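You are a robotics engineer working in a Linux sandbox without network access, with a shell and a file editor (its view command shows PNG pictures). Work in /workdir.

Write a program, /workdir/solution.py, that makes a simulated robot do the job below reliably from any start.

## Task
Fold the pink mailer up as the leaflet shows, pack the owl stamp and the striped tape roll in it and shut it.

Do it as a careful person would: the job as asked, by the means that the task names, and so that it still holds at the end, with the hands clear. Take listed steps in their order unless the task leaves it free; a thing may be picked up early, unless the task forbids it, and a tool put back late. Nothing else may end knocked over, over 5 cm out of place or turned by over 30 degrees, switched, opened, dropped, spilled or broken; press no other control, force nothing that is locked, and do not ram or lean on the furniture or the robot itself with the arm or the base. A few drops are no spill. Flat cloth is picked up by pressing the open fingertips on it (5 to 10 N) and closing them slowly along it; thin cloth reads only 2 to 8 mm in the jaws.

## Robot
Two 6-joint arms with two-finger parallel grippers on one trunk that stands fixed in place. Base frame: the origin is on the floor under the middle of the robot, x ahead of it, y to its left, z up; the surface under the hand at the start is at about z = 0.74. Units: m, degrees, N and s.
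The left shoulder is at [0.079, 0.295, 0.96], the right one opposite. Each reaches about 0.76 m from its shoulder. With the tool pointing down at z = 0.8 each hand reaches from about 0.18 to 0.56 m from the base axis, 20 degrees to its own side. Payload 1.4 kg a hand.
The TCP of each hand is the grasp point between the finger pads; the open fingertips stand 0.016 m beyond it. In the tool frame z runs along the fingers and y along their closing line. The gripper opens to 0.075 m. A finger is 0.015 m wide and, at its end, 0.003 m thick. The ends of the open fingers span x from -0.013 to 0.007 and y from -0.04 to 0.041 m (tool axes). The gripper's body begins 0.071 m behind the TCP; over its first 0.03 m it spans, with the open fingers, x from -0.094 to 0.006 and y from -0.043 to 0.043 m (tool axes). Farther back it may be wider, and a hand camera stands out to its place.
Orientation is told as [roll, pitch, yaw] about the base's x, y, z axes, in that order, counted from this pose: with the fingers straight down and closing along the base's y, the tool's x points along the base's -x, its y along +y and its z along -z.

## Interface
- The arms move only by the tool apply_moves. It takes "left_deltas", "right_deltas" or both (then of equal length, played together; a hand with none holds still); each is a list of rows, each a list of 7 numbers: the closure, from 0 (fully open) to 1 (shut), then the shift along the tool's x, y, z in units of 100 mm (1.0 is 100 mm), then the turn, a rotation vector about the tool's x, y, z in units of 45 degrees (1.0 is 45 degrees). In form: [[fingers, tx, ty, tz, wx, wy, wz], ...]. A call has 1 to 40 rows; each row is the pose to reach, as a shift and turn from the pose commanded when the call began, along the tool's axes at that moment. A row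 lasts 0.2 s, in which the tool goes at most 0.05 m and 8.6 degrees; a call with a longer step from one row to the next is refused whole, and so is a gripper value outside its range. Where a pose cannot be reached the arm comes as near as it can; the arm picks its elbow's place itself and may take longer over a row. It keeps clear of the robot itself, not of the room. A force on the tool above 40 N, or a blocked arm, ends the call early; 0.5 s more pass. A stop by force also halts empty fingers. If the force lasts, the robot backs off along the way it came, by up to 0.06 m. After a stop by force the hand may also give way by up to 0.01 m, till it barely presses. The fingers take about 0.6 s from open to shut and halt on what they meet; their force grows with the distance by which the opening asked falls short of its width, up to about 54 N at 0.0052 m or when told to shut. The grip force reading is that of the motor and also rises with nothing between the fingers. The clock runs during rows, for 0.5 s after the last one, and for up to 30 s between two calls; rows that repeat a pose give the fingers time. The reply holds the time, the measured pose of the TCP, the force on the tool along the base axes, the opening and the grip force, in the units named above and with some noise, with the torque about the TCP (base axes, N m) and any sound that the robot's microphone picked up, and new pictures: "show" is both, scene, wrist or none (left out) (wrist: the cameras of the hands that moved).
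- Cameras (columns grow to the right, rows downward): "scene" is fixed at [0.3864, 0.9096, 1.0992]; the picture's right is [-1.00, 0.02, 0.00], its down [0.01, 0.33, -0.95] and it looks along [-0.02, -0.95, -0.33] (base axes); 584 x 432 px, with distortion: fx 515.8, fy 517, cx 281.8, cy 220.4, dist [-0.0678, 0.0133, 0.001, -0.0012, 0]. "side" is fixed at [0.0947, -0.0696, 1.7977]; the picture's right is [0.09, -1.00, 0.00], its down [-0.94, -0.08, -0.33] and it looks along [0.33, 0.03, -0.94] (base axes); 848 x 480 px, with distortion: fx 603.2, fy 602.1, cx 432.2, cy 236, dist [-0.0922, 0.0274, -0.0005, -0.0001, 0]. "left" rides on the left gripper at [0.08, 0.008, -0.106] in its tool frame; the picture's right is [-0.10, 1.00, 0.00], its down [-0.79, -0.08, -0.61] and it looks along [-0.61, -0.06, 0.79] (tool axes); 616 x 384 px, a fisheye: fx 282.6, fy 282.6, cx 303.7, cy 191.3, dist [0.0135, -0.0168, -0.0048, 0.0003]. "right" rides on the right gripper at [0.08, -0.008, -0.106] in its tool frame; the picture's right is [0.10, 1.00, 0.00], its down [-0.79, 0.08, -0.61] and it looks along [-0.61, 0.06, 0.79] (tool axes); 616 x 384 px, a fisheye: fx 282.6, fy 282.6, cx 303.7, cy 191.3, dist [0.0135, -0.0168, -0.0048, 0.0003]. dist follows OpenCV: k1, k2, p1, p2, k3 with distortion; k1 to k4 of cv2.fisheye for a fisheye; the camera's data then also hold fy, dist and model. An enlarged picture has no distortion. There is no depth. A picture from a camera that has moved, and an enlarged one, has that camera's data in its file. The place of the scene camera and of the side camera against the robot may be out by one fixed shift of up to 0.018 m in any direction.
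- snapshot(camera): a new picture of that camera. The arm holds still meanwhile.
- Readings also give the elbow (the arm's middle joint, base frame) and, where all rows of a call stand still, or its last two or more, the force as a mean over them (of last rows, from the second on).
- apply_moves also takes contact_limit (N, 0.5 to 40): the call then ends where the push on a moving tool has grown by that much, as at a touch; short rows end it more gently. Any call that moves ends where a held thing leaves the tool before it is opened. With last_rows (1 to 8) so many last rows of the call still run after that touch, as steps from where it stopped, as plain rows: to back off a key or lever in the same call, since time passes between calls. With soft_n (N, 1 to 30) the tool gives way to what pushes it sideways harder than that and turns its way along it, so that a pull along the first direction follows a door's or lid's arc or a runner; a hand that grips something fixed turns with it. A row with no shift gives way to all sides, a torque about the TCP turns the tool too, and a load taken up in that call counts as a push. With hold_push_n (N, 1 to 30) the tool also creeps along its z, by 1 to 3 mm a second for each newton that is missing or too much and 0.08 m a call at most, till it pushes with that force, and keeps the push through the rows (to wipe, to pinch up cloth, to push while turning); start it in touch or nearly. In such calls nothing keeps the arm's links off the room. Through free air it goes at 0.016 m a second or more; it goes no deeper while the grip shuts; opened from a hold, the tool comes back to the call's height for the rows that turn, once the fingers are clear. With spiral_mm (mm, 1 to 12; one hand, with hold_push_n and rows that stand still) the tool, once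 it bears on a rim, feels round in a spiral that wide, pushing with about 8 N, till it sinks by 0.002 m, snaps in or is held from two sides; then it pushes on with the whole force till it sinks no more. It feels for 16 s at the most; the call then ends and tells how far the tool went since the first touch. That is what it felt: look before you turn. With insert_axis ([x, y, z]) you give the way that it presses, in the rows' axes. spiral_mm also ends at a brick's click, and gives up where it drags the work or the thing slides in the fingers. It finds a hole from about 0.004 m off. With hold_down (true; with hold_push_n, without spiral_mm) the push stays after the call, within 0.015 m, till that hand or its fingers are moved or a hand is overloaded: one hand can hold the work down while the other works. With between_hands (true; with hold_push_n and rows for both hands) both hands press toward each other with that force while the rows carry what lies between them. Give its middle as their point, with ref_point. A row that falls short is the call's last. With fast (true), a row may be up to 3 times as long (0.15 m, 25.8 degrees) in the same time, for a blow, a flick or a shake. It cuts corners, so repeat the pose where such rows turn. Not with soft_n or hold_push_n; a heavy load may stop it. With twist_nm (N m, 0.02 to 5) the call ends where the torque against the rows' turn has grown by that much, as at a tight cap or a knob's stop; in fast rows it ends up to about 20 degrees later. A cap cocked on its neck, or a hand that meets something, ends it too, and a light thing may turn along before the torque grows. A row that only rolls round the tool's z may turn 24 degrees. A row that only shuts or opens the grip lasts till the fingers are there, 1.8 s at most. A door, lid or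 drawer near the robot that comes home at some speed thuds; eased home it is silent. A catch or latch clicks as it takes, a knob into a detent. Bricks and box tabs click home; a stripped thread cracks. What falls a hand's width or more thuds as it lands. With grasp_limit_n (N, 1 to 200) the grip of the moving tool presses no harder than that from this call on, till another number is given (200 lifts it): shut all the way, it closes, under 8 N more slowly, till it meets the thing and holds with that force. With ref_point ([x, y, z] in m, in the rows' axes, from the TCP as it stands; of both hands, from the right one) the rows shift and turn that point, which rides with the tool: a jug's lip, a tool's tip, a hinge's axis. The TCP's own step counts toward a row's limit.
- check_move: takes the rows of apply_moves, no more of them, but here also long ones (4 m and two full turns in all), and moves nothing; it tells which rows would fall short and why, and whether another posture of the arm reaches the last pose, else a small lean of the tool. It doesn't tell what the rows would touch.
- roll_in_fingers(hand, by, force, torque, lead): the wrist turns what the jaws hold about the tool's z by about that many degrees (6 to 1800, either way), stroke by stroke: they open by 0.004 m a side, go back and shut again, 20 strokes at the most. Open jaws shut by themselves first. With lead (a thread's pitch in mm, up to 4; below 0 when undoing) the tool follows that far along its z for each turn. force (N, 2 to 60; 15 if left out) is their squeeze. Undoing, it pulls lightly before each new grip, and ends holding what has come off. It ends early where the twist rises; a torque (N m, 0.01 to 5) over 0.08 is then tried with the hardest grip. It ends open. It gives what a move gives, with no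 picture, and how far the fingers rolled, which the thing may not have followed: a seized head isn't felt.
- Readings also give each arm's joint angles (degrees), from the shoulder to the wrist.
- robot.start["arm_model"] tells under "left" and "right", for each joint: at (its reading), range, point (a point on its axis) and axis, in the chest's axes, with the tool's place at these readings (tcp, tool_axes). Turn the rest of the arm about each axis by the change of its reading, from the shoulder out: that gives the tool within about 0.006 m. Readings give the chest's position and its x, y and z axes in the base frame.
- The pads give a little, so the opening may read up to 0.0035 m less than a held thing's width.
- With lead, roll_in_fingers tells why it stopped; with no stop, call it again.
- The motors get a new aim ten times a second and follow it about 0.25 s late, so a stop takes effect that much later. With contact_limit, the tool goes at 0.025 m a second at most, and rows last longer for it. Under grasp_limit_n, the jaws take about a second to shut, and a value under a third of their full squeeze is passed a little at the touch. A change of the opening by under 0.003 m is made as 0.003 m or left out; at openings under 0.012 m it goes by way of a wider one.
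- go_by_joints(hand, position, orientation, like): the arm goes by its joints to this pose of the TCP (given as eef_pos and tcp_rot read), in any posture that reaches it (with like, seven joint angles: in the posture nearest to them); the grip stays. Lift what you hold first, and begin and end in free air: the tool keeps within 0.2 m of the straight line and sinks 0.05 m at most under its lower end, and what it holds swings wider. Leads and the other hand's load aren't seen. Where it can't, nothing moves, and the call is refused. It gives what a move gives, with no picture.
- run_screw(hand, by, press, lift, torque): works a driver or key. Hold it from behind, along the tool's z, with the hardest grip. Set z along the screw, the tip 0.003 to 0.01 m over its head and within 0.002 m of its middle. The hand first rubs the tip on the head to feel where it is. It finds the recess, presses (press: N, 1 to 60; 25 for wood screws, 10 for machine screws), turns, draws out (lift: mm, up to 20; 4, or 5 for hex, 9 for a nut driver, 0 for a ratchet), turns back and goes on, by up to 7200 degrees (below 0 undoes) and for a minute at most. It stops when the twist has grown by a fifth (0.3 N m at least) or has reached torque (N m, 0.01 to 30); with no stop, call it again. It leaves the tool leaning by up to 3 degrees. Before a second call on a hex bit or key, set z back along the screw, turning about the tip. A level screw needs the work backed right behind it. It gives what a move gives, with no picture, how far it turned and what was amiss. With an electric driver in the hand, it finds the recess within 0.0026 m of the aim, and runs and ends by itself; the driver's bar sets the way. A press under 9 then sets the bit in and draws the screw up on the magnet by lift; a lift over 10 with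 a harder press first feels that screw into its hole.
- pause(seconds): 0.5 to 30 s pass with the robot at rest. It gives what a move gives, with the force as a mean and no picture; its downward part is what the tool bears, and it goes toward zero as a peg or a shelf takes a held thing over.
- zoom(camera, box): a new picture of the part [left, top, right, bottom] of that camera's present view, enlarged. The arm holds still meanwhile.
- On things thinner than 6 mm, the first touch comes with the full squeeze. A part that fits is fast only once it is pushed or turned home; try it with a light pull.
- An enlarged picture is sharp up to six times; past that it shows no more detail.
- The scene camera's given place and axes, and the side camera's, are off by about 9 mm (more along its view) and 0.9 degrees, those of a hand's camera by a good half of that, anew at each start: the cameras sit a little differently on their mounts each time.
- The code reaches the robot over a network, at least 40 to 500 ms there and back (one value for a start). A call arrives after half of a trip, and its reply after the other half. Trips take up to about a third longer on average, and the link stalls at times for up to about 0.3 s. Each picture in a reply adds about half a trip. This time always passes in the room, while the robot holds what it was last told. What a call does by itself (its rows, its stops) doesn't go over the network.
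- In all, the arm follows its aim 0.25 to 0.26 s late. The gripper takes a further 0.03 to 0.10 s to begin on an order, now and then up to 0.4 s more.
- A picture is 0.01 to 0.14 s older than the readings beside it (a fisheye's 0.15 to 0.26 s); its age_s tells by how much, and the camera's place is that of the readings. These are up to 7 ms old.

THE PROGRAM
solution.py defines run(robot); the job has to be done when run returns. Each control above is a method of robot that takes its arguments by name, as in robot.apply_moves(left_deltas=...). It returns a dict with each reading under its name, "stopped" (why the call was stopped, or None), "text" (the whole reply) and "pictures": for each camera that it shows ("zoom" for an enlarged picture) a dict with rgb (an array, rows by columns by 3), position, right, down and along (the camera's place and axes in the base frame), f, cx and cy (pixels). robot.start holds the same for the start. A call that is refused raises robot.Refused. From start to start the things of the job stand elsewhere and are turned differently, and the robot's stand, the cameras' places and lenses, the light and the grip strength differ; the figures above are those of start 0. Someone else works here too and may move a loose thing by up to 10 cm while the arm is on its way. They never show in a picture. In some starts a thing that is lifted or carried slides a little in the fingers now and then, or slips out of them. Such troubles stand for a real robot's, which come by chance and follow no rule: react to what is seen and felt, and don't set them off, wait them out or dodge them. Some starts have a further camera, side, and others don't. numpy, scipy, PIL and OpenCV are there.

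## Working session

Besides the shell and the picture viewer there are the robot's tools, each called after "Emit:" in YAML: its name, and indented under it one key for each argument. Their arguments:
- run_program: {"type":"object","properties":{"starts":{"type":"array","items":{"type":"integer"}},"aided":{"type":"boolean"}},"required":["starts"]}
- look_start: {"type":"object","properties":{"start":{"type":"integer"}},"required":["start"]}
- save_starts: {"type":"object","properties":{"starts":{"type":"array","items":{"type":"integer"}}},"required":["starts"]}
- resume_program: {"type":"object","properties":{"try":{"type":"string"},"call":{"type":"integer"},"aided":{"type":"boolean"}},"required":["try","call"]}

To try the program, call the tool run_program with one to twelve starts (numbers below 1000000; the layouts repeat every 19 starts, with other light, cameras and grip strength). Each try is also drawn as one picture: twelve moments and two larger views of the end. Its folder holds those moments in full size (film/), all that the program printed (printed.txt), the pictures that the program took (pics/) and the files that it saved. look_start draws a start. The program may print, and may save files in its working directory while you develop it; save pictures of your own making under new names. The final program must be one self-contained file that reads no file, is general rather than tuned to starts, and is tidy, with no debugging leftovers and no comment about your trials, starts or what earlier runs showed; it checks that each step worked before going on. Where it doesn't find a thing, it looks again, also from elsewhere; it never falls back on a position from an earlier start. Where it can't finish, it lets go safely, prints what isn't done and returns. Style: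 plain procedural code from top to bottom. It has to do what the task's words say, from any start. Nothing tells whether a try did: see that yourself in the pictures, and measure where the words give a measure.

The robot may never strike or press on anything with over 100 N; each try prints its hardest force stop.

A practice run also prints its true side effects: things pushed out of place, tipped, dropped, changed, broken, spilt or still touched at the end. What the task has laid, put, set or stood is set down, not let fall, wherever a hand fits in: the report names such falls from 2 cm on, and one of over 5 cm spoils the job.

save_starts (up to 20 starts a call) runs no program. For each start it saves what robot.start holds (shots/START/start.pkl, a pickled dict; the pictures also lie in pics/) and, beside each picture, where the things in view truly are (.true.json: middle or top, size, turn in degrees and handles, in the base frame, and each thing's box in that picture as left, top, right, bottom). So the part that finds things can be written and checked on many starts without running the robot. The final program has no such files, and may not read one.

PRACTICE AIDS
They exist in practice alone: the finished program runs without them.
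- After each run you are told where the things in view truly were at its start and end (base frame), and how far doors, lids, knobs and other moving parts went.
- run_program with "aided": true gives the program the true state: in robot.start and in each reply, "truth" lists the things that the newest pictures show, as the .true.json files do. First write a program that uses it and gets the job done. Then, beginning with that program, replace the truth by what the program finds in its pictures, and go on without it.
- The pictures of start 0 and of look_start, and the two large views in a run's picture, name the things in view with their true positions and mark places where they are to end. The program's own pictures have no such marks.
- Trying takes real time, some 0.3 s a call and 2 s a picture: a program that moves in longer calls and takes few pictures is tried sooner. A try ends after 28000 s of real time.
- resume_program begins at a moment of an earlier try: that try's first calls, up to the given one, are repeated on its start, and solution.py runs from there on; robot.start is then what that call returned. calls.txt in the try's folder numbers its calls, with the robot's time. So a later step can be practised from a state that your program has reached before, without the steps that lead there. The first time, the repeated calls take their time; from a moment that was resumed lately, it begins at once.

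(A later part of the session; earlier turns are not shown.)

```bash
cd /workdir/dev/n; cat model.py ops.py
```

```text
# ---------------------------------------------------------------- the mailer

HALF = 0.0015


def make_panels():
    """The blank's panels as it lies flat: u to the right, v toward the lid, from the middle of the base."""
    panels = {}

    def add(name, parent, hinge, out, outline):
        outline, out = np.array(outline) / 1000, np.asarray(out, float)
        if cv2.contourArea(outline.astype(np.float32), True) < 0:
            outline = outline[::-1]
        hull = cv2.convexHull(outline.astype(np.float32))[:, 0].astype(float)
        normals = np.array([unit([e[1], -e[0]]) for e in np.roll(hull, -1, 0) - hull])
        grid = np.stack(np.meshgrid(*[np.linspace(a, b, 2 + int((b - a) / 0.009)) for a, b in zip(hull.min(0), hull.max(0))]), -1).reshape(-1, 2)
        limits, reach = np.sum(hull * normals, 1), outline @ out[:2] - hinge / 1000
        dots = np.r_[grid[(grid @ normals.T - limits).max(1) < 1e-4], hull]
        panels[name] = SimpleNamespace(parent=parent, hinge=out * hinge / 1000 + HALF * UP, out=out, axis=np.cross(out, UP),
                                       length=reach.max(), width=np.ptp(outline[reach < 1e-4] @ out[1::-1]), outline=outline, normals=normals, limits=limits,
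                                       dots=np.c_[dots, np.full(len(dots), HALF)], chain=panels[parent].chain + [name] if parent else [])

    def mirrored(half):
        return half + [(-u, v) for u, v in half[::-1]]

    add('base', None, 0, V, mirrored([(88.3, -51.6), (88.3, 51.6)]))
    add('front wall', 'base', 51.6, -V, mirrored([(4, -104.5), (8.5, -108), (10.5, -114.3), (85, -114.3), (85, -51.6)]))
    add('back wall', 'base', 51.6, V, mirrored([(85, 51.6), (85, 114.5)]))
    add('lid', 'back wall', 114.5, V, mirrored([(76.5, 114.5), (76.5, 213.5)]))
    add('tuck flap', 'lid', 213.5, V, mirrored([(72.5, 213.5), (72.5, 249), (70.8, 257), (66, 264), (59, 268.7), (51, 270.3)]))
    ear = np.array([(85, 54.7), (128, 54.7), (131.7, 58.5), (131.7, 96.5), (107.5, 110.5), (85, 112)])
    wing = np.array([(76.5, 117), (85, 117.5), (95, 121), (104, 127), (112, 135), (120, 145), (130.5, 159), (130.5, 187.5), (76.5, 206.5)])
    for side, s in SIDE.items():
        def strip(near, wide, far, narrow):
            return [(s * near, -wide), (s * far, -narrow), (s * far, narrow), (s * near, wide)]
        add(side + ' front ear', 'front wall', 85, s * U, ear * [s, -1])
        add(side + ' back ear', 'back wall', 85, s * U, ear * [s, 1])
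        add(side + ' outer wall', 'base', 88.3, s * U, strip(88.3, 52.7, 151.3, 52.7))
        add(side + ' wall top', side + ' outer wall', 151.3, s * U, strip(151.3, 48.9, 158, 48.7))
        add(side + ' inner wall', side + ' wall top', 158, s * U, strip(158, 48.7, 218.5, 45.7))
        add(side + ' lid wing', 'lid', 76.5, s * U, wing * [s, 1])
    return panels


def make_edges():
    """Points along the panels' edges, their directions, their panels and the crease that each lies on."""
    found = []
    for i, (name, p) in enumerate(PANELS.items()):
        for a, b in zip(p.outline, np.roll(p.outline, -1, 0)):
            n, along = max(1, int(np.linalg.norm(b - a) / 0.004)), np.r_[unit(b - a), 0]
            for t in (np.arange(n) + 0.5) / n:
                x = np.r_[a + (b - a) * t, HALF]
                creases = [j for j, (other, q) in enumerate(PANELS.items())
                           if q.parent and name in (other, q.parent) and abs(along @ q.axis) > 0.99 and abs((x - q.hinge) @ q.out) < 1e-4]
                if abs(x[0]) < 0.218 or abs(x[1]) > 0.012:
                    found.append((x, along, i, creases[0] if creases else 0))
    return [np.array(column) for column in zip(*found)]


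PANELS = make_panels()
HINGES = list(PANELS)[1:]
MOVES_WITH = np.array([[k in p.chain for k in HINGES] for p in PANELS.values()])
EDGE_POINTS, EDGE_ALONG, EDGE_PANEL, EDGE_CREASE = make_edges()


def panel_frames(box, angles):
    frames = {'base': box}
    for name in HINGES:
        p = PANELS[name]
        R = rot(p.axis, angles[name])
        frames[name] = frames[p.parent] @ T(p.hinge - R @ p.hinge, R)
    return frames


def card_points(names, **angles):
    frames = panel_frames(S.box, {**S.angles, **angles})
    return np.concatenate([apply(frames[k], PANELS[k].dots) for k in names])


def carried(name):
    """A panel and those that hang on it."""
    return [k for k, p in PANELS.items() if name in p.chain]


def obstacles(without=(), *more, **angles):
    """Points on the mailer and on the things around it."""
    return cKDTree(np.concatenate([S.room_points, card_points([k for k in PANELS if k not in without], **angles), *more]))


# ---------------------------------------------------------------- handling the card

CARD = 2 * HALF
CREASE_STIFFNESS = 1.9
LEANS = range(-30, 41, 10)
PARKED = {'left': np.array([-80, -5, 85, 80, 90, -85.]), 'right': np.array([-32, -5, 85, 80, 90, -85.])}


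def park(h):
    travel(h, PARKED[h], 0.)


def look(*cameras, **where):
    return observe([picture(name, **where) for name in cameras if name in HANDS or name in S.fixed])


def approach(o):
    """Brings a hand to the first waypoint of an option, has it look from there and lays the waypoints out anew."""
    other = OTHER[o.hand]
    go_line(o)  #D
    if not S.holding[other] and arm_room(o.balls, balls_now(other)[:1]) < 0.03:
        park(other)
    travel(o.hand, o.ways[0])
    look(o.hand)
    o.ways = o.again()[0] or o.ways


def crease(name):
    """A flap's hinge, the way it points when unfolded, the way it rises and its axis, in the mailer's frame."""
    p = PANELS[name]
    M = panel_frames(np.eye(4), S.angles)[p.parent]
    return apply(M, p.hinge), M[:3, :3] @ p.out, M[:3, 2], M[:3, :3] @ p.axis


def kept(angle):
    """The fold that a crease keeps after it was bent this far."""
    return 0.575 * max(angle - 9, 0)


def moment(name, angle):
    """What it takes to hold a crease at this angle."""
    return CREASE_STIFFNESS * PANELS[name].width * np.radians(max(0, angle - max(S.angles[name], kept(angle))))


def grip_for(gap):
    return float(np.clip(1 - gap / (2 * HALF_OPEN), 0, 1))


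def press_ways(spot, across, grip, sign, lean, force):
    """Two fingertips come down on flat card and press it."""
    R = frame(rot(across, lean) @ -UP, sign * np.cross(across, UP))
    tip = corner(R, -UP) * [1, 0, 1]
    ways = [way(spot + z * UP, R, grip, tip) for z in (0.05, 0.012, CARD)]
    return ways + [pushing(ways[-1], -force * UP)], abs(lean) * 1e-4


def clamp_ways(name, spot, sign, lean, force):
    """The fingers take an upright panel by its faces, from above, and press it down."""
    hinge, out, up, axis = crease(name)
    along, normal = rot(axis, S.angles[name]) @ out, rot(axis, S.angles[name]) @ up
    R = frame(rot(normal, lean) @ -along, sign * axis)
    place = hinge + spot + (PANELS[name].length - 0.023) * along
    ways = [way(place + z * along, R, 0.55) for z in (0.05, 0.034, 0)]
    return ways + [way(place, R, 1.), way(place, R, 1., force=-force * along)], abs(lean) * 5e-5


def clamps(name, spots, force, *swept):
    return options(clamp_ways, product([name], spots, (1, -1), range(-60, 61, 15), [force]), obstacles([name], *swept), card_points([name]))


def hold(o):
    approach(o)
    settle(o.hand, o.ways[1], 0.002)
    follow(0.005, rest=1, **{o.hand: o.ways[2:]})
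    S.holding[o.hand] = o.ways[-2::-1]
    line('hold', o.hand, o.ways[1].point)  #D


def let_go(h):
    ways, S.holding[h] = S.holding[h], None
    follow(0.01, **{h: ways})


def carry_ways(name, spot, sign, lean, path):
    ways, cost = clamp_ways(name, spot, sign, lean, 0)
    held, path = ways[-1], [np.linalg.inv(S.box) @ M for M in path]

    def at(M, w):
        return way(apply(M @ w.pose, w.point), M[:3, :3] @ w.pose[:3, :3], w.grip)

    return ways[:-1] + [at(M, held) for M in path] + [at(path[-1], w) for w in ways[2::-1]], cost


def carry(name, spot, places):
    """Slides the blank through some places by an upright flap."""
    path = [S.box]
    for place in places:
        begin, n = path[-1], 1 + int(np.divide(apart(path[-1], place), [0.02, 8]).max())
        path += [blend(begin, place, (i + 1) / n) for i in range(n)]
    o = best(options(carry_ways, product([name], [spot], (1, -1), range(-30, 31, 15), [path]), obstacles(PANELS)))
    approach(o)
    h, ways = o.hand, o.ways
    settle(h, ways[1], 0.002)
    follow(0.006, rest=1, **{h: ways[2:4]})
    before = true_pose(h)
    follow(0.008, 3, **{h: ways[4:-3]})
    settle(h, ways[-4], 0.003)
    after = true_pose(h)
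    line('carried', h, TIP)  #D
    follow(0.01, **{h: ways[-3:]})
    R = rotv(logr(after[:3, :3] @ before[:3, :3].T) * UP)
    S.box = T((apply(after, TIP) - R @ apply(before, TIP)) * [1, 1, 0], R) @ S.box
    print('  box by hand', S.box[:2, 3].round(3), np.degrees(logr(S.box[:3, :3]))[2].round(1))  #D
    S.tb = tbox()  #D
    loosen(0.006, 3)
    look(h, 'scene')


def flip_ways(name, spot, sign, lean, behind, turn=45, press=17):
    hinge, out, _, axis = crease(name)
    span = PANELS[name].length + behind
    grip = grip_for(span + 0.005)
    R = rot(axis, -np.degrees(CARD / span) - 0.5) @ frame(rot(out, lean) @ -UP, sign * axis)
    finger = -np.sign(R[:, 1] @ out)
    tip = np.array([corner(R, -UP)[0], finger * HALF_OPEN * (1 - grip), 0.016])
    place = hinge + spot - behind * out + HALF * UP
    ways = [way(place + z * UP, R, grip, tip) for z in (0.06, 0.005, -0.003)]
    ways.append(way(place + 0.25 * span * out - 0.002 * UP, R, grip, tip - 0.25 * span * finger * V, -press * UP))
    tip = tip * [1, 0, 1] + finger * (span / 2 + 0.001) * V
    ways += [way(place - 0.001 * out, rot(axis, a) @ R, grip, tip, -press * UP) for a in np.linspace(3, turn, 8)]
    return ways + [shifted(ways[-1], 0.04 * (UP - ways[-1].pose[:3, 2]))], abs(lean) * 1e-4


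def flip(name, spots, behind=0.008, squeeze=11):
    """One finger presses behind a flat flap's crease, the other grips its edge, and the hand tips the flap up."""
    o = best(options(flip_ways, product([name], spots, (1, -1), LEANS, [behind]), obstacles()))
    approach(o)
    h, ways = o.hand, o.ways
    settle(h, ways[1])
    follow(0.003, rest=1, **{h: ways[2]})
    follow(0.005, rest=1, **{h: ways[3]})
    line('press', h, ways[1].point, h, ways[1].point * [1, -1, 1])  #D
    for w in ways[3:-1]:
        w.grip += 0.25
    follow(rest=1, limit=squeeze, **{h: ways[3]})
    follow(0.01, 3, **{h: ways[4:-1]})
    line('turn', h, ways[4].point)  #D
    R, wide = ways[-2].pose[:3, :3], min(S.last[h + '_opening'] / 2 + 0.004, HALF_OPEN)
    tip = ways[-2].point * [1, 0, 1] + np.sign(ways[-2].point[1]) * wide * V
    free = way(in_box(h, tip - np.sign(tip[1]) * 0.004 * V), R, grip_for(2 * wide), tip)
    follow(rest=1, limit=200, **{h: pushing(free, -6 * UP)})
    follow(**{h: [shifted(free, z * UP) for z in (0.015, 0.06)]})
    line('off', h, tip)  #D


def sweep_ways(name, spot, tilt, lean, roll, end):
    """The shut fingers get under a raised flap, lift its edge with their side and push it over with their tip."""
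    hinge, out, up, axis = crease(name)
    length, begin = PANELS[name].length, S.angles[name]
    R = frame(-up - np.tan(np.radians(tilt)) * out + np.tan(np.radians(lean)) * axis, -out) @ rot(UP, roll)
    tip = corner(np.eye(3), R.T @ rot(axis, 90 - tilt) @ up)
    shank = unit(np.array([0.0065 if tip[0] > 0.004 else tip[0] * 1.2, tip[1] * 2.2, 0]) - tip)
    rise = R @ shank
    steep = np.degrees(np.arctan2(rise @ up, rise @ out))
    floor = 0.002 + (R @ (tip - corner(R, -up))) @ up
    ways = []
    for a in np.linspace(begin, end, 2 + int((end - begin) / 8)):
        along, normal = rot(axis, a) @ out, rot(axis, a) @ up
        if a < steep:
            deep = np.clip((length * along @ up - floor) / (rise @ up), 0.003, 0.013)
            point, radius, push = tip + shank * deep, length, rot(axis, steep) @ up
        else:
            point, radius, push = corner(R, normal), length - 0.013, normal
        ways.append(way(hinge + spot + radius * along - HALF * normal, R, 1., point, moment(name, a) / radius * push / (push @ normal)))
    ways = [shifted(ways[0], 0.02 * out + 0.035 * up), shifted(ways[0], 0.015 * out + 0.002 * up), *ways]
    return ways if steep < 70 else None, steep * 2e-4 + abs(lean) * 1e-4


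def plan_sweep(name, spots, end, holds):
    choices = product([name], spots, (25, 35, 45), range(-30, 31, 15), range(-90, 91, 30), [end])
    swept = [card_points(carried(name), **{name: a}) for a in (70, 100, 130, end)]
    return best(options(sweep_ways, choices, obstacles(carried(name))),
                options(press_ways, [(*spot, sign, lean, 17) for spot, sign, lean in product(holds, (1, -1), LEANS)], obstacles((), *swept)))


def sweep(name, spots, end, holds):
    """Folds a raised flap far over while the other hand holds the blank down."""
    o, helper = plan_sweep(name, spots, end, holds)
    hold(helper)
    approach(o)
    h, ways = o.hand, o.ways
    settle(h, ways[1], 0.0015)
    track(h, ways[2:])
    S.trim[h] *= 0
    back = [pushing(w, w.force * t) for w, t in zip(ways[::-1], np.linspace(1, 0, 1 + int((end - kept(end) + 12) / 8)))]
    hinge, out, up, axis = crease(name)
    follow(0.008, **{h: back + [shifted(back[-1], 0.015 * out + 0.01 * up), shifted(back[-1], 0.03 * out + 0.06 * up)]})
    expect(name, kept(end), 8)
    line('back', h, TIP)  #D
    let_go(helper.hand)
    look(h, 'scene')


def curl_ways(name, spot, radius, sign, lean):
    """One open finger takes a flap round its upright crease; then both pinch it against the panel that it hangs on."""
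    hinge, out, up, axis = crease(name)
    rising = axis * np.sign(axis @ UP)
    c, s = cs(lean)
    R = frame(-c * rising - s * out, sign * (c * out - s * rising))
    finger, ways = np.sign(R[:, 1] @ up), []
    ahead = R.T @ -out * 0.018 * np.tan(np.radians(max(0, 41 - lean))) * (sign > 0)
    for a in np.r_[S.angles[name] - 18, np.arange(S.angles[name], 150, 12), 158]:
        along, normal = rot(axis, a) @ out, rot(axis, a) @ up
        place = hinge + spot * rising + radius * along - HALF * normal
        grip = grip_for(radius + 0.018 if a < 100 else (place - hinge) @ up + HALF + 0.003 * ramp(a, 140, 100))
        push = moment(name, a) / radius * normal
        ways.append(way(place, R, grip, corner(R, normal, grip, finger) + ahead * ramp(a, 0, 25), push if a < 100 else (push @ out) * out))
    ways.append(way(hinge + spot * rising - radius * out + 0.003 * up, R, 1., corner(R, -out) * [1, 0, 1] + ahead))
    return [shifted(ways[0], -0.03 * R[:, 2] - 0.015 * up), shifted(ways[0], -0.015 * R[:, 2] - 0.005 * up), *ways], 0.3 * np.linalg.norm(ahead)


def plan_curl(name, spot, radius, held, holds, force):
    choices = [(name, spot, radius, sign, lean) for sign, lean in product((1, -1), range(0, 91, 15))]
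    swept = [card_points([name], **{name: a}) for a in (45, 90, 135, 172)]
    touched = [name, PANELS[name].parent, held]
    return best(options(curl_ways, choices, obstacles(touched), np.concatenate([card_points(touched), *swept])), clamps(held, holds, force, *swept))


def curl(name, spot, radius, held, holds, force):
    """Folds a flap on an upright panel right over while the other hand steadies the panel."""
    o, helper = plan_curl(name, spot, radius, held, holds, force)
    hold(helper)
    look(helper.hand, 'scene')
    approach(o)
    h, ways = o.hand, o.ways
    follow(0.01, **{h: ways[1]})
    settle(h, ways[2], 0.002)
    track(h, ways[3:-1])
    follow(0.005, rest=3, **{h: ways[-1]})
    line('pinched', h, ways[-1].point, helper.hand, TIP)  #D
    S.trim[h] *= 0
    back = [pushing(w, NO_FORCE) for w in ways[-2:8:-1]]
    follow(0.008, **{h: back + [shifted(back[-1], -0.07 * back[-1].pose[:3, 2])]})
    expect(name, 100, 8)
    let_go(helper.hand)
    look(h, 'scene')


def raise_ways(side, lean, fold, end, press=9):
    """The hand takes a back ear and turns the back wall up by it."""
    ear = side + ' back ear'
    hinge, out, up, axis = crease(ear)
    along, back = rot(axis, fold) @ out, np.cross(up, U)
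    c, s = cs(lean)
    R = frame(-c * along - s * back, -back)
    place = hinge + 0.076 * back + 0.024 * along
    free = rot(axis, S.angles[ear]) @ out
    ways = [way(hinge + 0.076 * back + r * free, R, 0.5) for r in (0.07, 0.056)] + [way(place, R, 0.5), way(place, R, 1.)]
    hinge, out, up, axis = crease('back wall')
    for a in np.linspace(S.angles['back wall'], end, 10)[1:]:
        turn = rot(axis, a - S.angles['back wall'])
        pose = T(hinge - turn @ hinge, turn) @ ways[3].pose
        lever = np.interp(a, [50, 87], [0.06, moment('back wall', 87) / press])
        at = hinge + SIDE[side] * 0.085 * U - lever * V
        ways.append(way(at, pose[:3, :3], 1., apply(np.linalg.inv(pose), at), -moment('back wall', a) / lever * UP))
    return ways, 0.


def raisings(side, leans, end):
    moving = carried('back wall')
    found = options(raise_ways, product([side], leans, (100, 88, 76), [end]), obstacles(moving))
    raised = cKDTree(card_points(moving, **{'back wall': end}))
    for o in found:
        o.room = min(o.room, thing_room(o.balls[-1:], raised, PAST_HAND))
    return found


def side_panels(side):
    return [side + k for k in (' outer wall', ' wall top', ' inner wall')]


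def side_ways(side, spot, sign, lean, tilt, radius=0.046):
    """One finger lifts a side flap and takes it over the ears; the other comes round outside, and both pinch the double wall."""
    names, (outer, _, inner) = side_panels(side), [PANELS[k] for k in side_panels(side)]
    out, axis, begin = outer.out, outer.axis, sum(S.angles[k] for k in side_panels(side))
    upright, ways = frame(rot(out, lean) @ -UP, sign * axis), []
    finger = -np.sign(upright[:, 1] @ out)
    for total in np.r_[np.linspace(begin, 150, 11), np.linspace(163, 254, 8)]:
        first = np.interp(total, [begin, begin + 18, 100, 130, 150, 170, 190, 215], [S.angles[names[0]], S.angles[names[0]] + 8, 49, 61, 66, 78, 86, 90])
        second = (total - first) / 2 - 8 * ramp(total - first, 75, 17)
        frames = panel_frames(np.eye(4), {**S.angles, **dict(zip(names, (first, second, total - first - second)))})
        turn = rot(axis, -np.interp(total, [60, 130, 155, 270], [tilt, 45, 45, 0]))
        R, normal = turn @ upright, frames[names[2]][:3, 2]
        edge = total < 100 - tilt
        place = apply(frames[names[2]], inner.hinge + spot + (inner.length if edge else radius) * out - HALF * UP)
        wall = apply(frames[names[0]], outer.hinge + spot + np.linspace(0, outer.length + HALF, 30)[:, None] * out - HALF * UP) - place
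        reach = (wall @ turn @ out)[wall @ turn @ UP > -0.003]
        grip = grip_for(reach.max() + 0.002) if total > 160 else ramp(total, 135, 90)
        point = corner(R, normal, grip, finger)
        if edge:
            point = point + (inner.length - radius) * (R.T @ turn @ UP + 0.2 * finger * V)
        ways.append(way(place, R, grip, point, np.interp(total, [begin, 150, 200], [0, 1.6, 1]) * (normal if total < 160 else -UP)))
    ways.append(way(outer.hinge + spot - 0.0033 * out + (outer.length - radius) * UP, upright, 1., corner(upright, -UP) * [1, 0, 1], -2 * UP))
    return [shifted(ways[0], 0.02 * out + 0.035 * UP), shifted(ways[0], 0.018 * out + 0.002 * UP), *ways], abs(lean) * 5e-5


def side_options(side, **angles):
    choices = product([side], [k * V for k in (-0.02, 0, 0.02)], (1, -1), range(-45, 46, 15), (30, 45))
    things = obstacles(side_panels(side) + [side + ' front ear', side + ' back ear'], **angles)
    return options(side_ways, choices, things)


def roll_side(o):
    approach(o)
    h, ways = o.hand, o.ways
    settle(h, ways[1], 0.0015)
    track(h, ways[2:-1], 0.004)
    follow(0.004, rest=3, **{h: ways[-1]})
    line('pinched', h, ways[-1].point, OTHER[h], TIP)  #D


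def lower_ways(spot, roll, lean):
    """The side of the shut fingers slides down the tuck flap's edge and tips the lid; then their tip takes over."""
    slope, ways = rot(U, 50) @ UP, []
    flank = {0: 40, 90: 17, 180: 0}[abs(roll)]
    for angle in np.linspace(S.angles['lid'], 84, 11):
        frames = panel_frames(np.eye(4), {**S.angles, 'lid': angle})
        along = frames['lid'][:3, 1]
        R = rot(U, min(50 - flank, 100 - angle)) @ frame(rot(V, lean) @ -UP, V) @ rot(UP, roll)
        if along @ UP > slope @ UP:
            place = apply(frames['tuck flap'], spot + 0.2703 * V) - slope * np.interp(along @ UP, [slope @ UP, 1], [0.076, 0.025])
        else:
            place = apply(frames['lid'], spot + np.interp(angle, [50, 84], [0.193, 0.18]) * V)
        ways.append(way(place, R, 1., corner(R, -V), -1.5 * UP))
    return [shifted(ways[0], 0.02 * V + 0.02 * UP), shifted(ways[0], 0.01 * V + 0.01 * UP), *ways], abs(lean) * 1e-4


TENT = [(90, 0), (87, 25), (84, 50), (80, 72), (73, 88), (64, 101), (54, 114), (60, 115), (66, 115)]


def tuck_ways(spot, sign, lean, arm=0.03):
    """Two fingertips bend the tuck flap over the front wall, pinch it into a roof with the lid and lead it in."""
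    upright, ways = frame(rot(V, lean) @ -UP, sign * U), []
    finger = np.sign(upright[:, 1] @ V)
    begin = S.angles['lid'] + S.angles['back wall'] - 90
    for lid, tuck in [(a, 0) for a in np.linspace(begin, 80, 4)] + TENT:
        frames = panel_frames(np.eye(4), {**S.angles, 'lid': lid + 90 - S.angles['back wall'], 'tuck flap': tuck})
        on_lid, on_tuck = apply(frames['lid'], spot + (0.2135 - arm) * V), apply(frames['tuck flap'], spot + (0.2135 + arm) * V)
        span = on_lid - on_tuck
        R, grip = rot(U, np.degrees(np.arctan2(span @ UP, span @ V))) @ upright, grip_for(np.linalg.norm(span) - 0.002)
        point = np.array([corner(R, -UP)[0], finger * HALF_OPEN * (1 - grip), 0.016])
        ways.append(way(on_lid, R, grip, point, np.interp(len(ways), [0, 4, 6, 8, 10], [0, 4, 9, 6, 2]) * -UP))
    for lid in (72, 80, 86, 92):
        frames = panel_frames(np.eye(4), {**S.angles, 'lid': lid + 90 - S.angles['back wall']})
        R, grip = rot(U, np.interp(lid, [66, 90], [10, -15])) @ upright, grip_for(0.05)
        point = np.array([corner(R, -UP)[0], finger * HALF_OPEN * (1 - grip), 0.016])
        ways.append(way(apply(frames['lid'], spot + (0.2135 - arm) * V), R, grip, point, -6 * UP))
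    return [shifted(ways[0], -0.03 * ways[0].pose[:3, 2]), shifted(ways[0], -0.012 * ways[0].pose[:3, 2]), *ways], abs(lean) * 1e-4
```

```bash
cd /workdir/dev/n; cat vis.py world.py dbg.py plans.py e1.py rs.py mk.sh t3.py t4.py fake.py
```

```text
# ---------------------------------------------------------------- pictures

def given_pose(pic):
    return T(pic['position'], Rot.from_matrix(np.c_[pic['right'], pic['down'], pic['along']]).as_matrix())


def project(pic, camera, points):
    X = (np.atleast_2d(points) - camera[:3, 3]) @ camera[:3, :3]
    if pic.get('model') == 'fisheye':
        r = np.hypot(X[:, 0], X[:, 1])
        angle = np.arctan2(r, X[:, 2])
        x, y = X[:, :2].T * angle * np.polyval([*pic['dist'][::-1], 1], angle ** 2) / np.maximum(r, 1e-9)
    else:
        x, y = X[:, :2].T / np.maximum(X[:, 2], 1e-3)
        if 'dist' in pic:
            (k1, k2, p1, p2, k3), (x, y) = pic['dist'], np.clip([x, y], -1.5, 1.5)
            r2 = x * x + y * y
            s = np.polyval([k3, k2, k1, 1], r2)
            x, y = x * s + 2 * p1 * x * y + p2 * (r2 + 2 * x * x), y * s + p1 * (r2 + 2 * y * y) + 2 * p2 * x * y
    return np.c_[pic['cx'] + pic['f'] * x, pic['cy'] + pic.get('fy', pic['f']) * y]


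def edge_normals(pic, camera, points, along):
    """Pixels of edge points, the edges' normals there, and how the pixels move with the points."""
    at = project(pic, camera, points)
    slopes = np.stack([(project(pic, camera, points + 1e-5 * e) - at) / 1e-5 for e in np.eye(3)], 2)
    t = np.einsum('nij,nj->ni', slopes, along)
    return at, np.c_[t[:, 1], -t[:, 0]] / (np.linalg.norm(t, axis=1)[:, None] + 1e-9), slopes


def sample(image, xy, how=cv2.INTER_LINEAR):
    xy = xy.astype(np.float32)
    return cv2.remap(image, xy[..., 0], xy[..., 1], how, borderMode=cv2.BORDER_REPLICATE)


def covered(frames, eye, points, own, reach=0.995, grow=0.002):
    """Which sight lines from the eye pass through a panel other than their own."""
    hit = np.zeros(len(points), bool)
    for i, (name, p) in enumerate(PANELS.items()):
        M = frames[name]
        e, X = (eye - M[:3, 3]) @ M[:3, :3], (points - M[:3, 3]) @ M[:3, :3]
        t = (HALF - e[2]) / (X[:, 2] - e[2] + 1e-12)
        Q = e[:2] + t[:, None] * (X[:, :2] - e[:2])
        hit |= ((Q @ p.normals.T - p.limits).max(1) < grow) & (t > 0) & (t < reach) & (own != i)
    return hit


def behind_arms(view, points):
    """Which points the arms hide from a camera."""
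    eye = view.camera[:3, 3]
    sight = points - eye
    far = np.linalg.norm(sight, axis=1)[:, None]
    B, r = view.arms - eye, np.tile(BALL_RADII, 2)
    ahead = sight / far @ B.T
    return ((np.sum(B * B, 1) - ahead ** 2 < r * r) & (ahead > r + 0.06) & (ahead < far)).any(1)


def visible_edges(view, box, angles, panels=None):
    frames, eye = panel_frames(box, angles), view.camera[:3, 3]
    M = np.array(list(frames.values()))[EDGE_PANEL]
    P, along, normal = np.einsum('nij,nj->ni', M[:, :3, :3], EDGE_POINTS) + M[:, :3, 3], np.einsum('nij,nj->ni', M[:, :3, :3], EDGE_ALONG), M[:, :3, 2]
    sight = (eye - P) / np.linalg.norm(eye - P, axis=1)[:, None]
    facing = np.sum(sight * normal, 1)
    P += normal * np.sign(facing)[:, None] * HALF
    fold = np.array([0, *[angles[k] for k in HINGES]])[EDGE_CREASE]
    at = project(view.pic, view.camera, P)
    keep = (np.abs(facing) > 0.12) & ((EDGE_CREASE == 0) | (fold > 50) & (facing < 0)) & (sight @ view.camera[:3, 2] < -0.3)
    keep &= ((at > 3) & (at < np.array(view.pic['rgb'].shape[1::-1]) - 4)).all(1)
    i = np.flatnonzero(keep if panels is None else keep & panels[EDGE_PANEL])
    i = i[~covered(frames, eye, P[i], EDGE_PANEL[i]) & ~behind_arms(view, P[i])]
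    P, out = P[i], np.cross(along[i], normal[i])
    at, n, slopes = edge_normals(view.pic, view.camera, P, along[i])
    n *= np.sign(np.einsum('ni,nij,nj->n', n, slopes, out))[:, None]
    return SimpleNamespace(points=P, at=at, normal=n, slopes=slopes, panel=EDGE_PANEL[i], crease=EDGE_CREASE[i] > 0, frames=frames,
                           free=~covered(frames, eye, P + out * 0.006, EDGE_PANEL[i], 10, 0.001))


def features(pic):
    """Brightness, blueness, how pink a pixel is, and whether it shows the robot."""
    plain = 'dist' in pic
    im = cv2.GaussianBlur(pic['rgb'].astype(np.float32), (0, 0), 0.7 if plain else 1.2)
    logs = np.log(im + 6)
    red, blue = logs[..., 0] - logs[..., 1], logs[..., 2] - logs[..., 1]
    pink = ramp(blue, -0.2, -0.08) * np.maximum(ramp(red, 0.1, 0.16), ramp(im[..., 0], 235, 247)) * ramp(red, 0.85, 0.7) * ramp(im[..., 0], 60, 85)
    dark = ((im[..., 0] < 110) & (red < 0.24) & (blue > -0.17)).astype(np.uint8)
    dark = cv2.dilate(cv2.morphologyEx(dark, cv2.MORPH_OPEN, np.ones((5, 5) if plain else (9, 9), np.uint8)), np.ones((7, 7), np.uint8))
    return np.dstack([logs.mean(2), blue, pink, dark]).astype(np.float32)


def ramp(x, low, high):
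    return np.clip((x - low) / (high - low), 0, 1)


def match_edges(view, e, reach, outline_only=False):
    """Offset along each edge's normal to the likeliest border of a pink face, and its weight."""
    s, along = np.arange(-reach - 4, reach + 4.01, 0.5), np.c_[-e.normal[:, 1], e.normal[:, 0]]
    strips = sum(sample(view.features, (e.at + k * along)[:, None] + s[:, None] * e.normal[:, None]) for k in (-1.2, 0, 1.2)) / 3

    def at(k):
        return strips[:, 8 + k:strips.shape[1] - 8 + k]

    change, s = at(2) - at(-2), s[8:-8]
    step = np.hypot(change[..., 0], 1.5 * change[..., 1])
    peak = np.pad((step[:, 1:-1] >= step[:, :-2]) & (step[:, 1:-1] > step[:, 2:]), ((0, 0), (1, 1)))
    score = peak * ramp(step, 0.04, 0.16) * np.minimum(at(-4), at(-7))[..., 2] * (np.maximum(at(0), at(4))[..., 3] < 0.3)
    score = score * np.where(e.free[:, None], 1 - 0.8 * np.maximum(at(5), at(8))[..., 2], 0. if outline_only else 1.)
    score *= np.exp(-0.5 * (s / (0.7 * reach)) ** 2)
    k, row = np.clip(score.argmax(1), 1, len(s) - 2), np.arange(len(score))
    a, b, c = step[row, k - 1], step[row, k], step[row, k + 1]
    return s[k] + 0.5 * np.clip(0.5 * (a - c) / np.minimum(a - 2 * b + c, -1e-6), -1, 1), score[row, k] * (score[row, k] > 0.12)


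FINGER_OUTLINE = np.array([(6.5, 19.57, -40), (6.5, 13.33, -25), (6.5, 7.83, -12), (6.5, 6.34, -5), (6.5, 5.53, 0), (6.5, 4.06, 8), (6.5, 3.01, 14),
                           (6.5, 2.55, 16), (6.5, 0, 16), (-4.56, 0, 16), (-11.84, 0, 8), (-18.36, 0, 0), (-24.85, 0, -10), (-31.31, 0, -20)]) / 1000


def find_mount(h, reply):
    """Where a hand's camera sits on its tool, from the outline of the open fingers, and how much of it fits."""
    pic = reply['pictures'][h]
    given = np.linalg.inv(reading(h, reply)) @ given_pose(pic)
    P, along = [], []
    for s in (-1, 1):
        outline = (FINGER_OUTLINE + HALF_OPEN * V) * [1, s, 1]
        for a, b, n in zip(outline, outline[1:], [5, 5, 4, 3, 4, 4, 1, 2, 3, 3, 3, 3, 3]):
            P += [a + (b - a) * t for t in (np.arange(n) + 0.5) / n]
            along += [(a - b) * s] * n
    P, red = np.array(P), cv2.GaussianBlur(pic['rgb'][..., 0].astype(np.float32), (0, 0), 0.7)
    prior, x, mount = np.diag(np.repeat([0.004, 0.006], 3) ** -2), np.zeros(6), given
    for reach in (20, 14, 10, 6, 4, 3, 3):
        at, normal, slopes = edge_normals(pic, mount, P, np.array(along))
        s = np.arange(-reach - 1, reach + 1.01, 0.25)
        strips = sample(red, at[:, None] + s[:, None] * normal[:, None], cv2.INTER_CUBIC)
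        step = (strips[:, 8:] - strips[:, :-8]) * (strips[:, :-8] < 140)
        offset, found = s[4:-4][step.argmax(1)], step.max(1) > 25
        g = np.einsum('ni,nij->nj', normal, slopes)
        J, dx = -np.c_[g, np.cross(P - mount[:3, 3], g)], np.zeros(6)
        for i in range(6):
            w = found / (1 + ((offset - J @ dx) / max(0.6, reach / 4 * (3 - i))) ** 2)
            dx = np.linalg.solve(J.T @ (J * w[:, None]) + prior, J.T @ (w * offset) - prior @ x)
        x += dx
        mount = nudged(given, x)
    return mount, np.mean(found & (np.abs(offset - J @ dx) < 0.7))


def nudged(M, x):
    return T(M[:3, 3] + x[:3], rotv(x[3:6]) @ M[:3, :3])


# ---------------------------------------------------------------- keeping track

SLOTS = {name: slice(6 * i, 6 * i + 6) for i, name in enumerate(('box', 'left', 'right', 'scene', 'side'))}
FIRST_HINGE = 30
STATES = FIRST_HINGE + len(HINGES)


def set_up(robot):
    """The filter holds the mailer's place and folds, the arms' joint offsets and the fixed cameras' errors."""
    S.robot, S.last = robot, robot.start
    read_arms(robot.start)
    S.command = {h: reading(h) for h in HANDS}
    S.grip = {h: float(np.clip(1 - robot.start[h + '_opening'] / (2 * HALF_OPEN), 0, 1)) for h in HANDS}
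    S.fixed = {k: pic for k, pic in robot.start['pictures'].items() if k not in HANDS}
    S.angles, S.offset = dict.fromkeys(HINGES, 0.), {k: np.zeros(6) for k in list(SLOTS)[1:]}
    S.holding = dict.fromkeys(HANDS)
    S.seen_at, S.trim = {h: joints(h) for h in HANDS}, {h: np.zeros(6) for h in HANDS}
    S.mount = {h: find_mount(h, robot.start)[0] for h in HANDS}
    arm, camera = np.radians([0.8, 0.8, 0.8, 2.5, 2.5, 3.5]), np.repeat([0.012, np.radians(0.8)], 3)
    S.spread = np.diag(np.r_[0.02, 0.02, 0.002, 1e-4, 1e-4, 0.05, arm, arm, camera, camera, np.full(len(HINGES), 0.002)] ** 2)


def loosen(shift, turn):
    """The mailer may have slid by about this much."""
    S.spread[[0, 1, 5], [0, 1, 5]] += np.array([shift, shift, np.radians(turn)]) ** 2


def expect(name, angle, spread):
    i = FIRST_HINGE + HINGES.index(name)
    S.spread[i, :] = S.spread[:, i] = 0
    S.spread[i, i], S.angles[name] = np.radians(spread) ** 2, float(angle)


def place_camera(view):
    if view.name in HANDS:
        camera = true_pose(view.name, view.reply) @ S.mount[view.name]
    else:
        camera, fixed = given_pose(view.pic), S.offset[view.name]
        camera = nudged(camera, fixed)
    view.camera = nudged(camera, view.error)


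def view_of(name, pic, reply):
    arms = [balls(h, joints(h, reply) + S.offset[h], 1 - reply[h + '_opening'] / (2 * HALF_OPEN))[0] for h in HANDS]
    view = SimpleNamespace(name=name, pic=pic, reply=reply, features=features(pic), error=np.zeros(6), arms=np.concatenate(arms))
    place_camera(view)
    return view


def picture(name, middle=(0, 0.02, 0.03), radius=0.2):
    """A new view; that of a fixed camera is enlarged round a point in the mailer's frame."""
    if name in HANDS:
        return view_of(name, note(S.robot.snapshot(camera=name))['pictures'][name], S.last)
    pic, point = S.fixed[name], apply(S.box, middle)
    size = np.array(pic['rgb'].shape[1::-1])
    half = np.minimum(pic['f'] * radius / np.linalg.norm(point - pic['position']) * size / size[1], size / 2)
    centre = np.clip(project(pic, nudged(given_pose(pic), S.offset[name]), point)[0], half, size - half)
    return view_of(name, note(S.robot.zoom(camera=name, box=[int(x) for x in (*centre - half, *centre + half)]))['pictures']['zoom'], S.last)


def edge_rows(view, reach, columns, own):
    """The misfits of the mailer's edges in a view, and how they change with what the filter holds."""
    e = visible_edges(view, S.box, S.angles)
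    if not len(e.points):
        return None
    scale = np.clip(np.median(np.linalg.norm(e.slopes, axis=(1, 2))) / 1800, 0.6, 2)
    offset, weight = match_edges(view, e, max(3, int(reach * scale)), reach > 10)
    g, P = np.einsum('ni,nij->nj', e.normal, e.slopes), e.points
    J = np.zeros((len(P), columns))
    J[:, SLOTS['box']] = np.c_[g, np.cross(P - S.box[:3, 3], g)]
    J[:, own] = J[:, SLOTS[view.name]] = -np.c_[g, np.cross(P - view.camera[:3, 3], g)]
    if view.name in HANDS:
        _, axes, points = fk(view.name, joints(view.name, view.reply) + S.offset[view.name])
        J[:, SLOTS[view.name]] = np.array([-np.cross(P - p, g) @ a for a, p in zip(axes[0], points[0])]).T
    for k, name in enumerate(HINGES):
        M, p = e.frames[name], PANELS[name]
        J[:, FIRST_HINGE + k] = MOVES_WITH[e.panel, k] * (np.cross(P - apply(M, p.hinge), g) @ M[:3, :3] @ p.axis)
    noise = np.hypot(0.6, np.linalg.norm(g, axis=1) * np.where(e.crease, 0.0012, 0.0005))
    return J, offset, weight, noise, np.maximum(noise * 1.5, reach * scale / 5), e.panel


def observe(views, reaches=(14, 9, 6, 4, 3)):
    """One filter update from some views; gives the share of the expected edges that were found."""
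    for view in views:
        if view.name in HANDS:
            h, q = view.name, joints(view.name, view.reply)
            moved, S.seen_at[h] = min(np.linalg.norm(q - S.seen_at[h]), 90), q
            S.spread[SLOTS[h], SLOTS[h]] += np.diag(np.radians(np.array([0.3, 0.5, 0.5, 1, 1, 1]) * (0.03 + moved / 150)) ** 2)
    n, own = STATES + 6 * len(views), [slice(STATES + 6 * j, STATES + 6 * j + 6) for j in range(len(views))]
    prior = np.diag(np.r_[np.zeros(STATES), np.tile(np.repeat([0.0003, 0.001], 3), len(views)) ** -2])
    prior[:STATES, :STATES] = np.linalg.inv(S.spread)
    x = np.zeros(n)
    for reach in reaches:
        rows = [r for r in (edge_rows(view, reach, n, slot) for view, slot in zip(views, own)) if r]
        if not rows:
            return 0.
        (J, offset, weight, noise, tolerance, panel), dx = map(np.concatenate, zip(*rows)), np.zeros(n)
        for i in range(6):
            w = weight / (1 + ((offset - J @ dx) / (tolerance * max(1, 3 - i))) ** 2) ** 2 / noise ** 2 / 6
            information = J.T @ (J * w[:, None]) + prior
            dx = np.linalg.solve(information, J.T @ (w * offset) - prior @ x)
        x += dx
        S.box = nudged(S.box, dx)
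        for name in S.offset:
            S.offset[name] = S.offset[name] + (np.degrees if name in HANDS else np.asarray)(dx[SLOTS[name]])
        for name, change in zip(HINGES, np.degrees(dx[FIRST_HINGE:])):
            S.angles[name] += change
        for view, slot in zip(views, own):
            view.error = view.error + dx[slot]
            place_camera(view)
    spread = np.linalg.inv(information)[:STATES, :STATES]
    S.spread = (spread + spread.T) / 2
    return np.mean((weight > 0) & (np.abs(offset - J @ dx) < 2 * noise))


def agreement(view, angles, name):
    """How much of a flap's outline shows in a view if the folds stand at these angles."""
    e = visible_edges(view, S.box, angles, MOVES_WITH[:, HINGES.index(name)])
    if not len(e.points):
        return 0.
    offset, weight = match_edges(view, e, 4)
    return np.sum(weight * np.exp(-0.5 * (offset / 2.5) ** 2))


def scan(views, name, low, high):
    """Finds a fold's angle within a range."""
    angles = np.arange(low, high + 0.1, 2.)
    scores = [sum(agreement(view, {**S.angles, name: a}, name) for view in views) for a in angles]
    expect(name, angles[np.argmax(scores)], 3)


# ---------------------------------------------------------------- DEBUG
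import pickle, time, base64, zlib
np.set_printoptions(formatter={'all':lambda x:'%g'%x},linewidth=200)
class D: marks={}; log={}; truth={}; k=0; cheat=True; calls=0; pics=True
_note=note
def note(r):
    _note(r); D.calls+=1
    for t in r.get('truth') or []: D.truth[t['name']]=t
    D.log[D.calls]=dict(r={k:v for k,v in r.items()},state=state())
    msg=[x for x in r['text'].split('\n') if not re.match(r'(time_s|stops so far|left_|right_|chest|(left|right) joints allow|zoom|picture|a new|the picture)',x)]
    if any(msg) and 'left_eef_pos' in r and not r.get('pictures'): print('   MSG',D.calls,[m[:170] for m in msg])
    return r
def state(): return pickle.dumps({k:v for k,v in vars(S).items() if k not in ('robot','last','fixed','arm')})
def dump(): pickle.dump(D.log,open('log.pkl','wb')); pickle.dump(D.marks,open('marks.pkl','wb'))
def tang(): return {k:D.truth['pink mailer '+k]['now'] for k in HINGES if 'pink mailer '+k in D.truth}
def tbox():
    t=D.truth['pink mailer']; return T([*t['centre'][:2],TABLE],rot(UP,t['yaw']))
def short(k): return ''.join(w[0] for w in k.split())
def push(h):
    q=joints(h); M,ax,pt=fk(h,q); dq=np.radians(ik(h,S.command[h])[0]-ik(h,reading(h))[0])
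    J=np.cross(ax[0],apply(M[0],TIP)-pt[0]); w=1/np.array([.5,.5,.5,.1,.1,.1])
    return S.box[:3,:3].T@np.linalg.lstsq(J*w[:,None],STIFFNESS*dq*w,rcond=None)[0]
def line(tag,*hp):
    s='%d %s t%.0f'%(D.calls,tag,S.last['time_s'])
    for h,p in zip(hp[::2],hp[1::2]): s+=' %s%s F%s o%.1f'%(h[0],np.round(in_box(h,p)*1000,1),np.round(push(h),1),S.last[h+'_opening']*1000)
    if 'pink mailer' in D.truth:
        t=D.truth['pink mailer']; s+=' box %.0f,%.0f,%g,%g'%(t['centre'][0]*1000,t['centre'][1]*1000,t['yaw'],t['tilt'])
    print(s,*['%s=%g'%(short(k),a) for k,a in tang().items() if abs(a)>0.9])
def draw(v,k=2):
    im=cv2.resize(v.pic['rgb'][:,:,::-1],None,fx=k,fy=k,interpolation=cv2.INTER_CUBIC); e=visible_edges(v,S.box,S.angles)
    if len(e.at):
        off,w=match_edges(v,e,3)
        for q,o,ww in zip(e.at,off,w): cv2.circle(im,tuple(((q+0.5)*k-0.5).round().astype(int)),1,(0,255,0) if ww>0 and abs(o)<1.5 else (255,0,0),-1)
    return im
def cheat():
    for k,a in tang().items():
        if abs(a-S.angles[k])>1: expect(k,a,1)
    e=np.linalg.inv(getattr(S,'tb',tbox()))@tbox(); S.tb=tbox()
    if apart(e,np.eye(4))[0]>0.006 or apart(e,np.eye(4))[1]>3: print('   box moved',np.round(e[:2,3]*1000,1),round(apart(e,np.eye(4))[1],1)); S.box=S.box@e; loosen(.003,1)
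_observe=observe
def observe(views,*a,**kw):
    if D.cheat and D.truth: cheat()
    s=_observe(views,*a,**kw)
    if D.pics:
        for v in views: cv2.imwrite('v%03d_%s.jpg'%(D.calls,v.name),draw(v,2 if v.name in HANDS else 1))
    ta=tang(); bad=['%s:%.0f/%g'%(short(k),S.angles[k],ta[k]) for k in ta if abs(S.angles[k]-ta[k])>2.5]
    line('see %s %.2f %s'%(','.join(v.name for v in views),s,' '.join(bad)))
    return s
def begin(robot):
    if 'SAVED' in globals():
        S.robot=robot; vars(S).update(pickle.loads(zlib.decompress(base64.b64decode(SAVED)))); S.fixed=S.fixed_meta; S.arm=S.arm_saved; D.truth=S.truth_saved; D.calls=SAVED_CALL-1; note(robot.start); return
    set_up(robot); S.box=np.eye(4); D.calls=-1; note(robot.start); S.arm_saved=S.arm
    S.fixed_meta={k:{**p,'rgb':np.zeros((*p['rgb'].shape[:2],0),np.uint8)} for k,p in S.fixed.items()}
    S.box=tbox(); S.room_points=np.array([[2.,0,0]])
    vs=[view_of(k,p,robot.start) for k,p in robot.start['pictures'].items()]
    observe([v for v in vs if v.name not in HANDS],(20,14,9,6,4,3))
    observe([v for v in vs if v.name in HANDS],(30,24,14,9,6,4,3))
def mark(name):
    S.truth_saved=D.truth; D.marks[name]=(D.calls,state()); del S.truth_saved; line('== MARK '+name+' cpu%.0f'%time.process_time())
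def run(robot):
    begin(robot); names=[k for k,_ in STEPS]
    first=names.index(SAVED_MARK)+1 if 'SAVED' in globals() else 0
    try:
        for k,f in STEPS[first:]:
            f(); mark(k)
            if k==globals().get('STOP'): break
    except Trouble as e: print('TROUBLE',e)
    finally: dump()
def go_line(o):
    print('  go',o.hand,'room %.0f/%.0f'%(o.room*1000,S.room*1000),aims(o.hand,o.ways)[0][2].round(),o.again.func.__name__,*[a if isinstance(a,str) else np.round(a,3) for a in o.again.args if not isinstance(a,list)])
EAR=0.0775
def ear_holds(s): return [(-s*u*U+0.083*V,a,0.6) for u in (0.,0.03) for a in (U,V)]
FRONT=('front wall',[k*U for k in (-.04,0,.04)],150,[(u*U+0.028*V,U,0.6) for u in (-.04,0,.04)])
def ear_args(side): return (side+' front ear',0.0856,0.033,'front wall',[-SIDE[side]*k*U for k in (0,.02,.04)],8)
def wing_args(side): return (side+' lid wing',0.1745,0.038,'tuck flap',[-SIDE[side]*k*U for k in (0,.02,.04)],2)
def side_holds(done):
    outer=done+' outer wall'
    return clamps('front wall',[SIDE[done]*k*U for k in (.02,.045)],10)+options(clamp_ways,product([outer],[k*V for k in (-.02,0,.02)],(1,-1),range(-60,61,15),[10]),obstacles(side_panels(done)+[done+' front ear',done+' back ear']))
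def first():
    for h in HANDS: park(h)
    look('left','right','scene')
def place(x,y,yaw): carry('left back ear',EAR*V,[T([x,y,TABLE],rot(UP,yaw))])
STEPS=[('first',first)]
# usage: rs.py exp.py [RUN mark] [stop]  -> builds solution.py (optionally for resume)
import sys,pickle,glob,zlib,base64,subprocess
a=sys.argv[1:]; subprocess.run(['./mk.sh',a[0]],cwd='/workdir/dev/n',check=True); add=''
if len(a)>=3 and a[1]!='-':
    d=sorted(glob.glob('/workdir/runs/'+a[1]+'*'))[-1]; c,s=pickle.load(open(d+'/marks.pkl','rb'))[a[2]]
    add+='SAVED=%r\nSAVED_CALL=%d\nSAVED_MARK=%r\n'%(base64.b64encode(zlib.compress(s)),c,a[2]); print(d.split('/')[-1],'call',c)
if len(a)>=4: add+='STOP=%r\n'%a[3]
open('/workdir/solution.py','a').write(add)
#!/bin/bash
cd /workdir/dev/n; cat core.py model.py vis.py world.py ops.py dbg.py plans.py "$@" > /workdir/solution.py; python3 -m py_compile /workdir/solution.py
exec(open('fake.py').read())
r=setup(int(sys.argv[1])); f0=G['flip']; s0=G['sweep']
def flip(name,*a,**k): f0(name,*a,**k); S.angles[name]=16 if 'inner' not in name else 10; S.angles.update({name.replace('inner wall','wall top'):6} if 'inner' in name else {})
G['tang']=lambda:S.angles
G['line']=lambda t,*a:print(t,'t%.0f'%S.last['time_s']) if 'MARK' in t else None
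tb=G['tbox']; G['tbox']=lambda:S.box if S.box[2,3] else tb()
G.update(flip=flip); G['run'](r)
import sys,subprocess
exec(open('fake.py').read())
r=setup(4); G['begin'](r); globals().update(G)
for h in HANDS: S.offset[h]*=0
def tr(f):
    try: o=f(); return '%s%2.0f'%((o[0] if isinstance(o,tuple) else o).hand[0],S.room*1000)
    except Trouble: return ' --'
def row(x,y,yaw,only=None):
    S.box=T([x,y,TABLE],rot(UP,yaw)); a=S.angles; a.update(dict.fromkeys(HINGES,0.)); out={}
    def do(k,f):
        if not only or k in only: out[k]=tr(f)
    a.update({'left back ear':101,'right back ear':101})
    do('ffl',lambda:best(options(flip_ways,product(['front wall'],[k*0.045*U for k in (-1,1)],(1,-1),LEANS,[.008]),obstacles())))
    a.update({'front wall':14,'left inner wall':17,'right inner wall':17})
    do('fsw',lambda:plan_sweep(*FRONT)); a['front wall']=85
    for s in HANDS: do(s[0]+'ea',lambda:plan_curl(*ear_args(s))); a[s+' front ear']=101
    for s in HANDS:
        a['back wall']=0; do(s[0]+'r1',lambda:best(raisings(s,(5,20,35),60)))
        a['back wall']=29; R=raisings(s,(44,50,56),87); a['back wall']=87
        do(s[0]+'r2',lambda:best(R)); do(OTHER[s][0]+'s1',lambda:best(side_options(OTHER[s]),R))
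        a['back wall']=0; do(s[0]+'r0',lambda:best(raisings(s,(44,50,56),87))); a['back wall']=87
    for s in HANDS:
        a.update(dict.fromkeys(side_panels(OTHER[s]),90)); a.update(dict(zip(side_panels(s),(0,0,17))))
        do(s[0]+'s2',lambda:best(side_options(s),side_holds(OTHER[s])))
    for s in HANDS: a.update(dict.fromkeys(side_panels(s),90))
    for s in HANDS: do(s[0]+'wi',lambda:plan_curl(*wing_args(s))); a[s+' lid wing']=101
    lid=carried('lid')
    do('low',lambda:best(options(lower_ways,product([k*U for k in (-.03,.03)],(0,90,-90,180),(-20,0,20)),obstacles(lid)))); a['lid']=44
    do('tuk',lambda:best(options(tuck_ways,product([k*U for k in (-.03,.03)],(1,-1),range(-30,31,15)),obstacles(lid+['front wall']))))
    return out
if __name__=='__main__':
    for i,p in enumerate(eval(sys.argv[1])):
        o=row(*p,sys.argv[2:])
        if not i: print('              ',*o)
        print('%.2f %.2f %4d '%p,*o.values(),flush=True)
# dry run of solution.py against a perfect kinematic robot: checks planning only
import sys,pickle,json,glob,time
import numpy as np
src=open('/workdir/solution.py').read(); G={}; exec(src,G); S=G['S']; D=G['D']
from scipy.spatial.transform import Rotation as Rot
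class Refused(Exception): pass
class Fake:
    Refused=Refused
    def __init__(s,n):
        s.start=pickle.load(open('/workdir/shots/%d/start.pkl'%n,'rb')); tr={}
        for f in glob.glob('/workdir/shots/%d/pics/*.true.json'%n):
            for t in json.load(open(f))['things']: tr[t['name']]=t
        s.start['truth']=list(tr.values()); s.r={k:v for k,v in s.start.items() if k not in('pictures','truth')}; s.r['text']=''; s.r['stopped']=None
        s.rows=0; s.calls=0
    def apply_moves(s,**k):
        s.r=dict(s.r); n=0
        for h in G['HANDS']:
            if h+'_deltas' in k:
                R=np.array(k[h+'_deltas']); n=len(R); assert n<=40 and R[:,0].min()>=0 and R[:,0].max()<=1,R[:,0]
                M=[np.eye(4)]+[G['T'](r[1:4]/10,G['rotv'](np.radians(r[4:]*45))) for r in R]
                for a,b in zip(M,M[1:]):
                    d=G['apart'](a,b); assert d[0]<=0.05 and d[1]<=8.6,d
                P=S.command[h]@M[-1]; q=G['ik'](h,P)[0]
                s.r[h+'_eef_pos']=P[:3,3]; s.r[h+'_tcp_rot']=Rot.from_matrix(P[:3,:3]*[-1,1,-1]).as_euler('xyz',degrees=True)
                s.r[h+'_joint angles']=np.insert(q,2,0); s.r[h+'_opening']=0.075*(1-R[-1,0])
        s.r['time_s']+=0.2*n+0.6; return s.r
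    def pause(s,seconds): return s.r
def setup(n):
    r=Fake(n); D.truth={}; D.pics=False; G['observe']=lambda *a,**k:1.; G['picture']=lambda *a,**k:None; G['dump']=lambda:None
    G['line']=lambda *a:None; G['retrim']=lambda *a:0.; G['scan']=lambda *a:None
    return r
```

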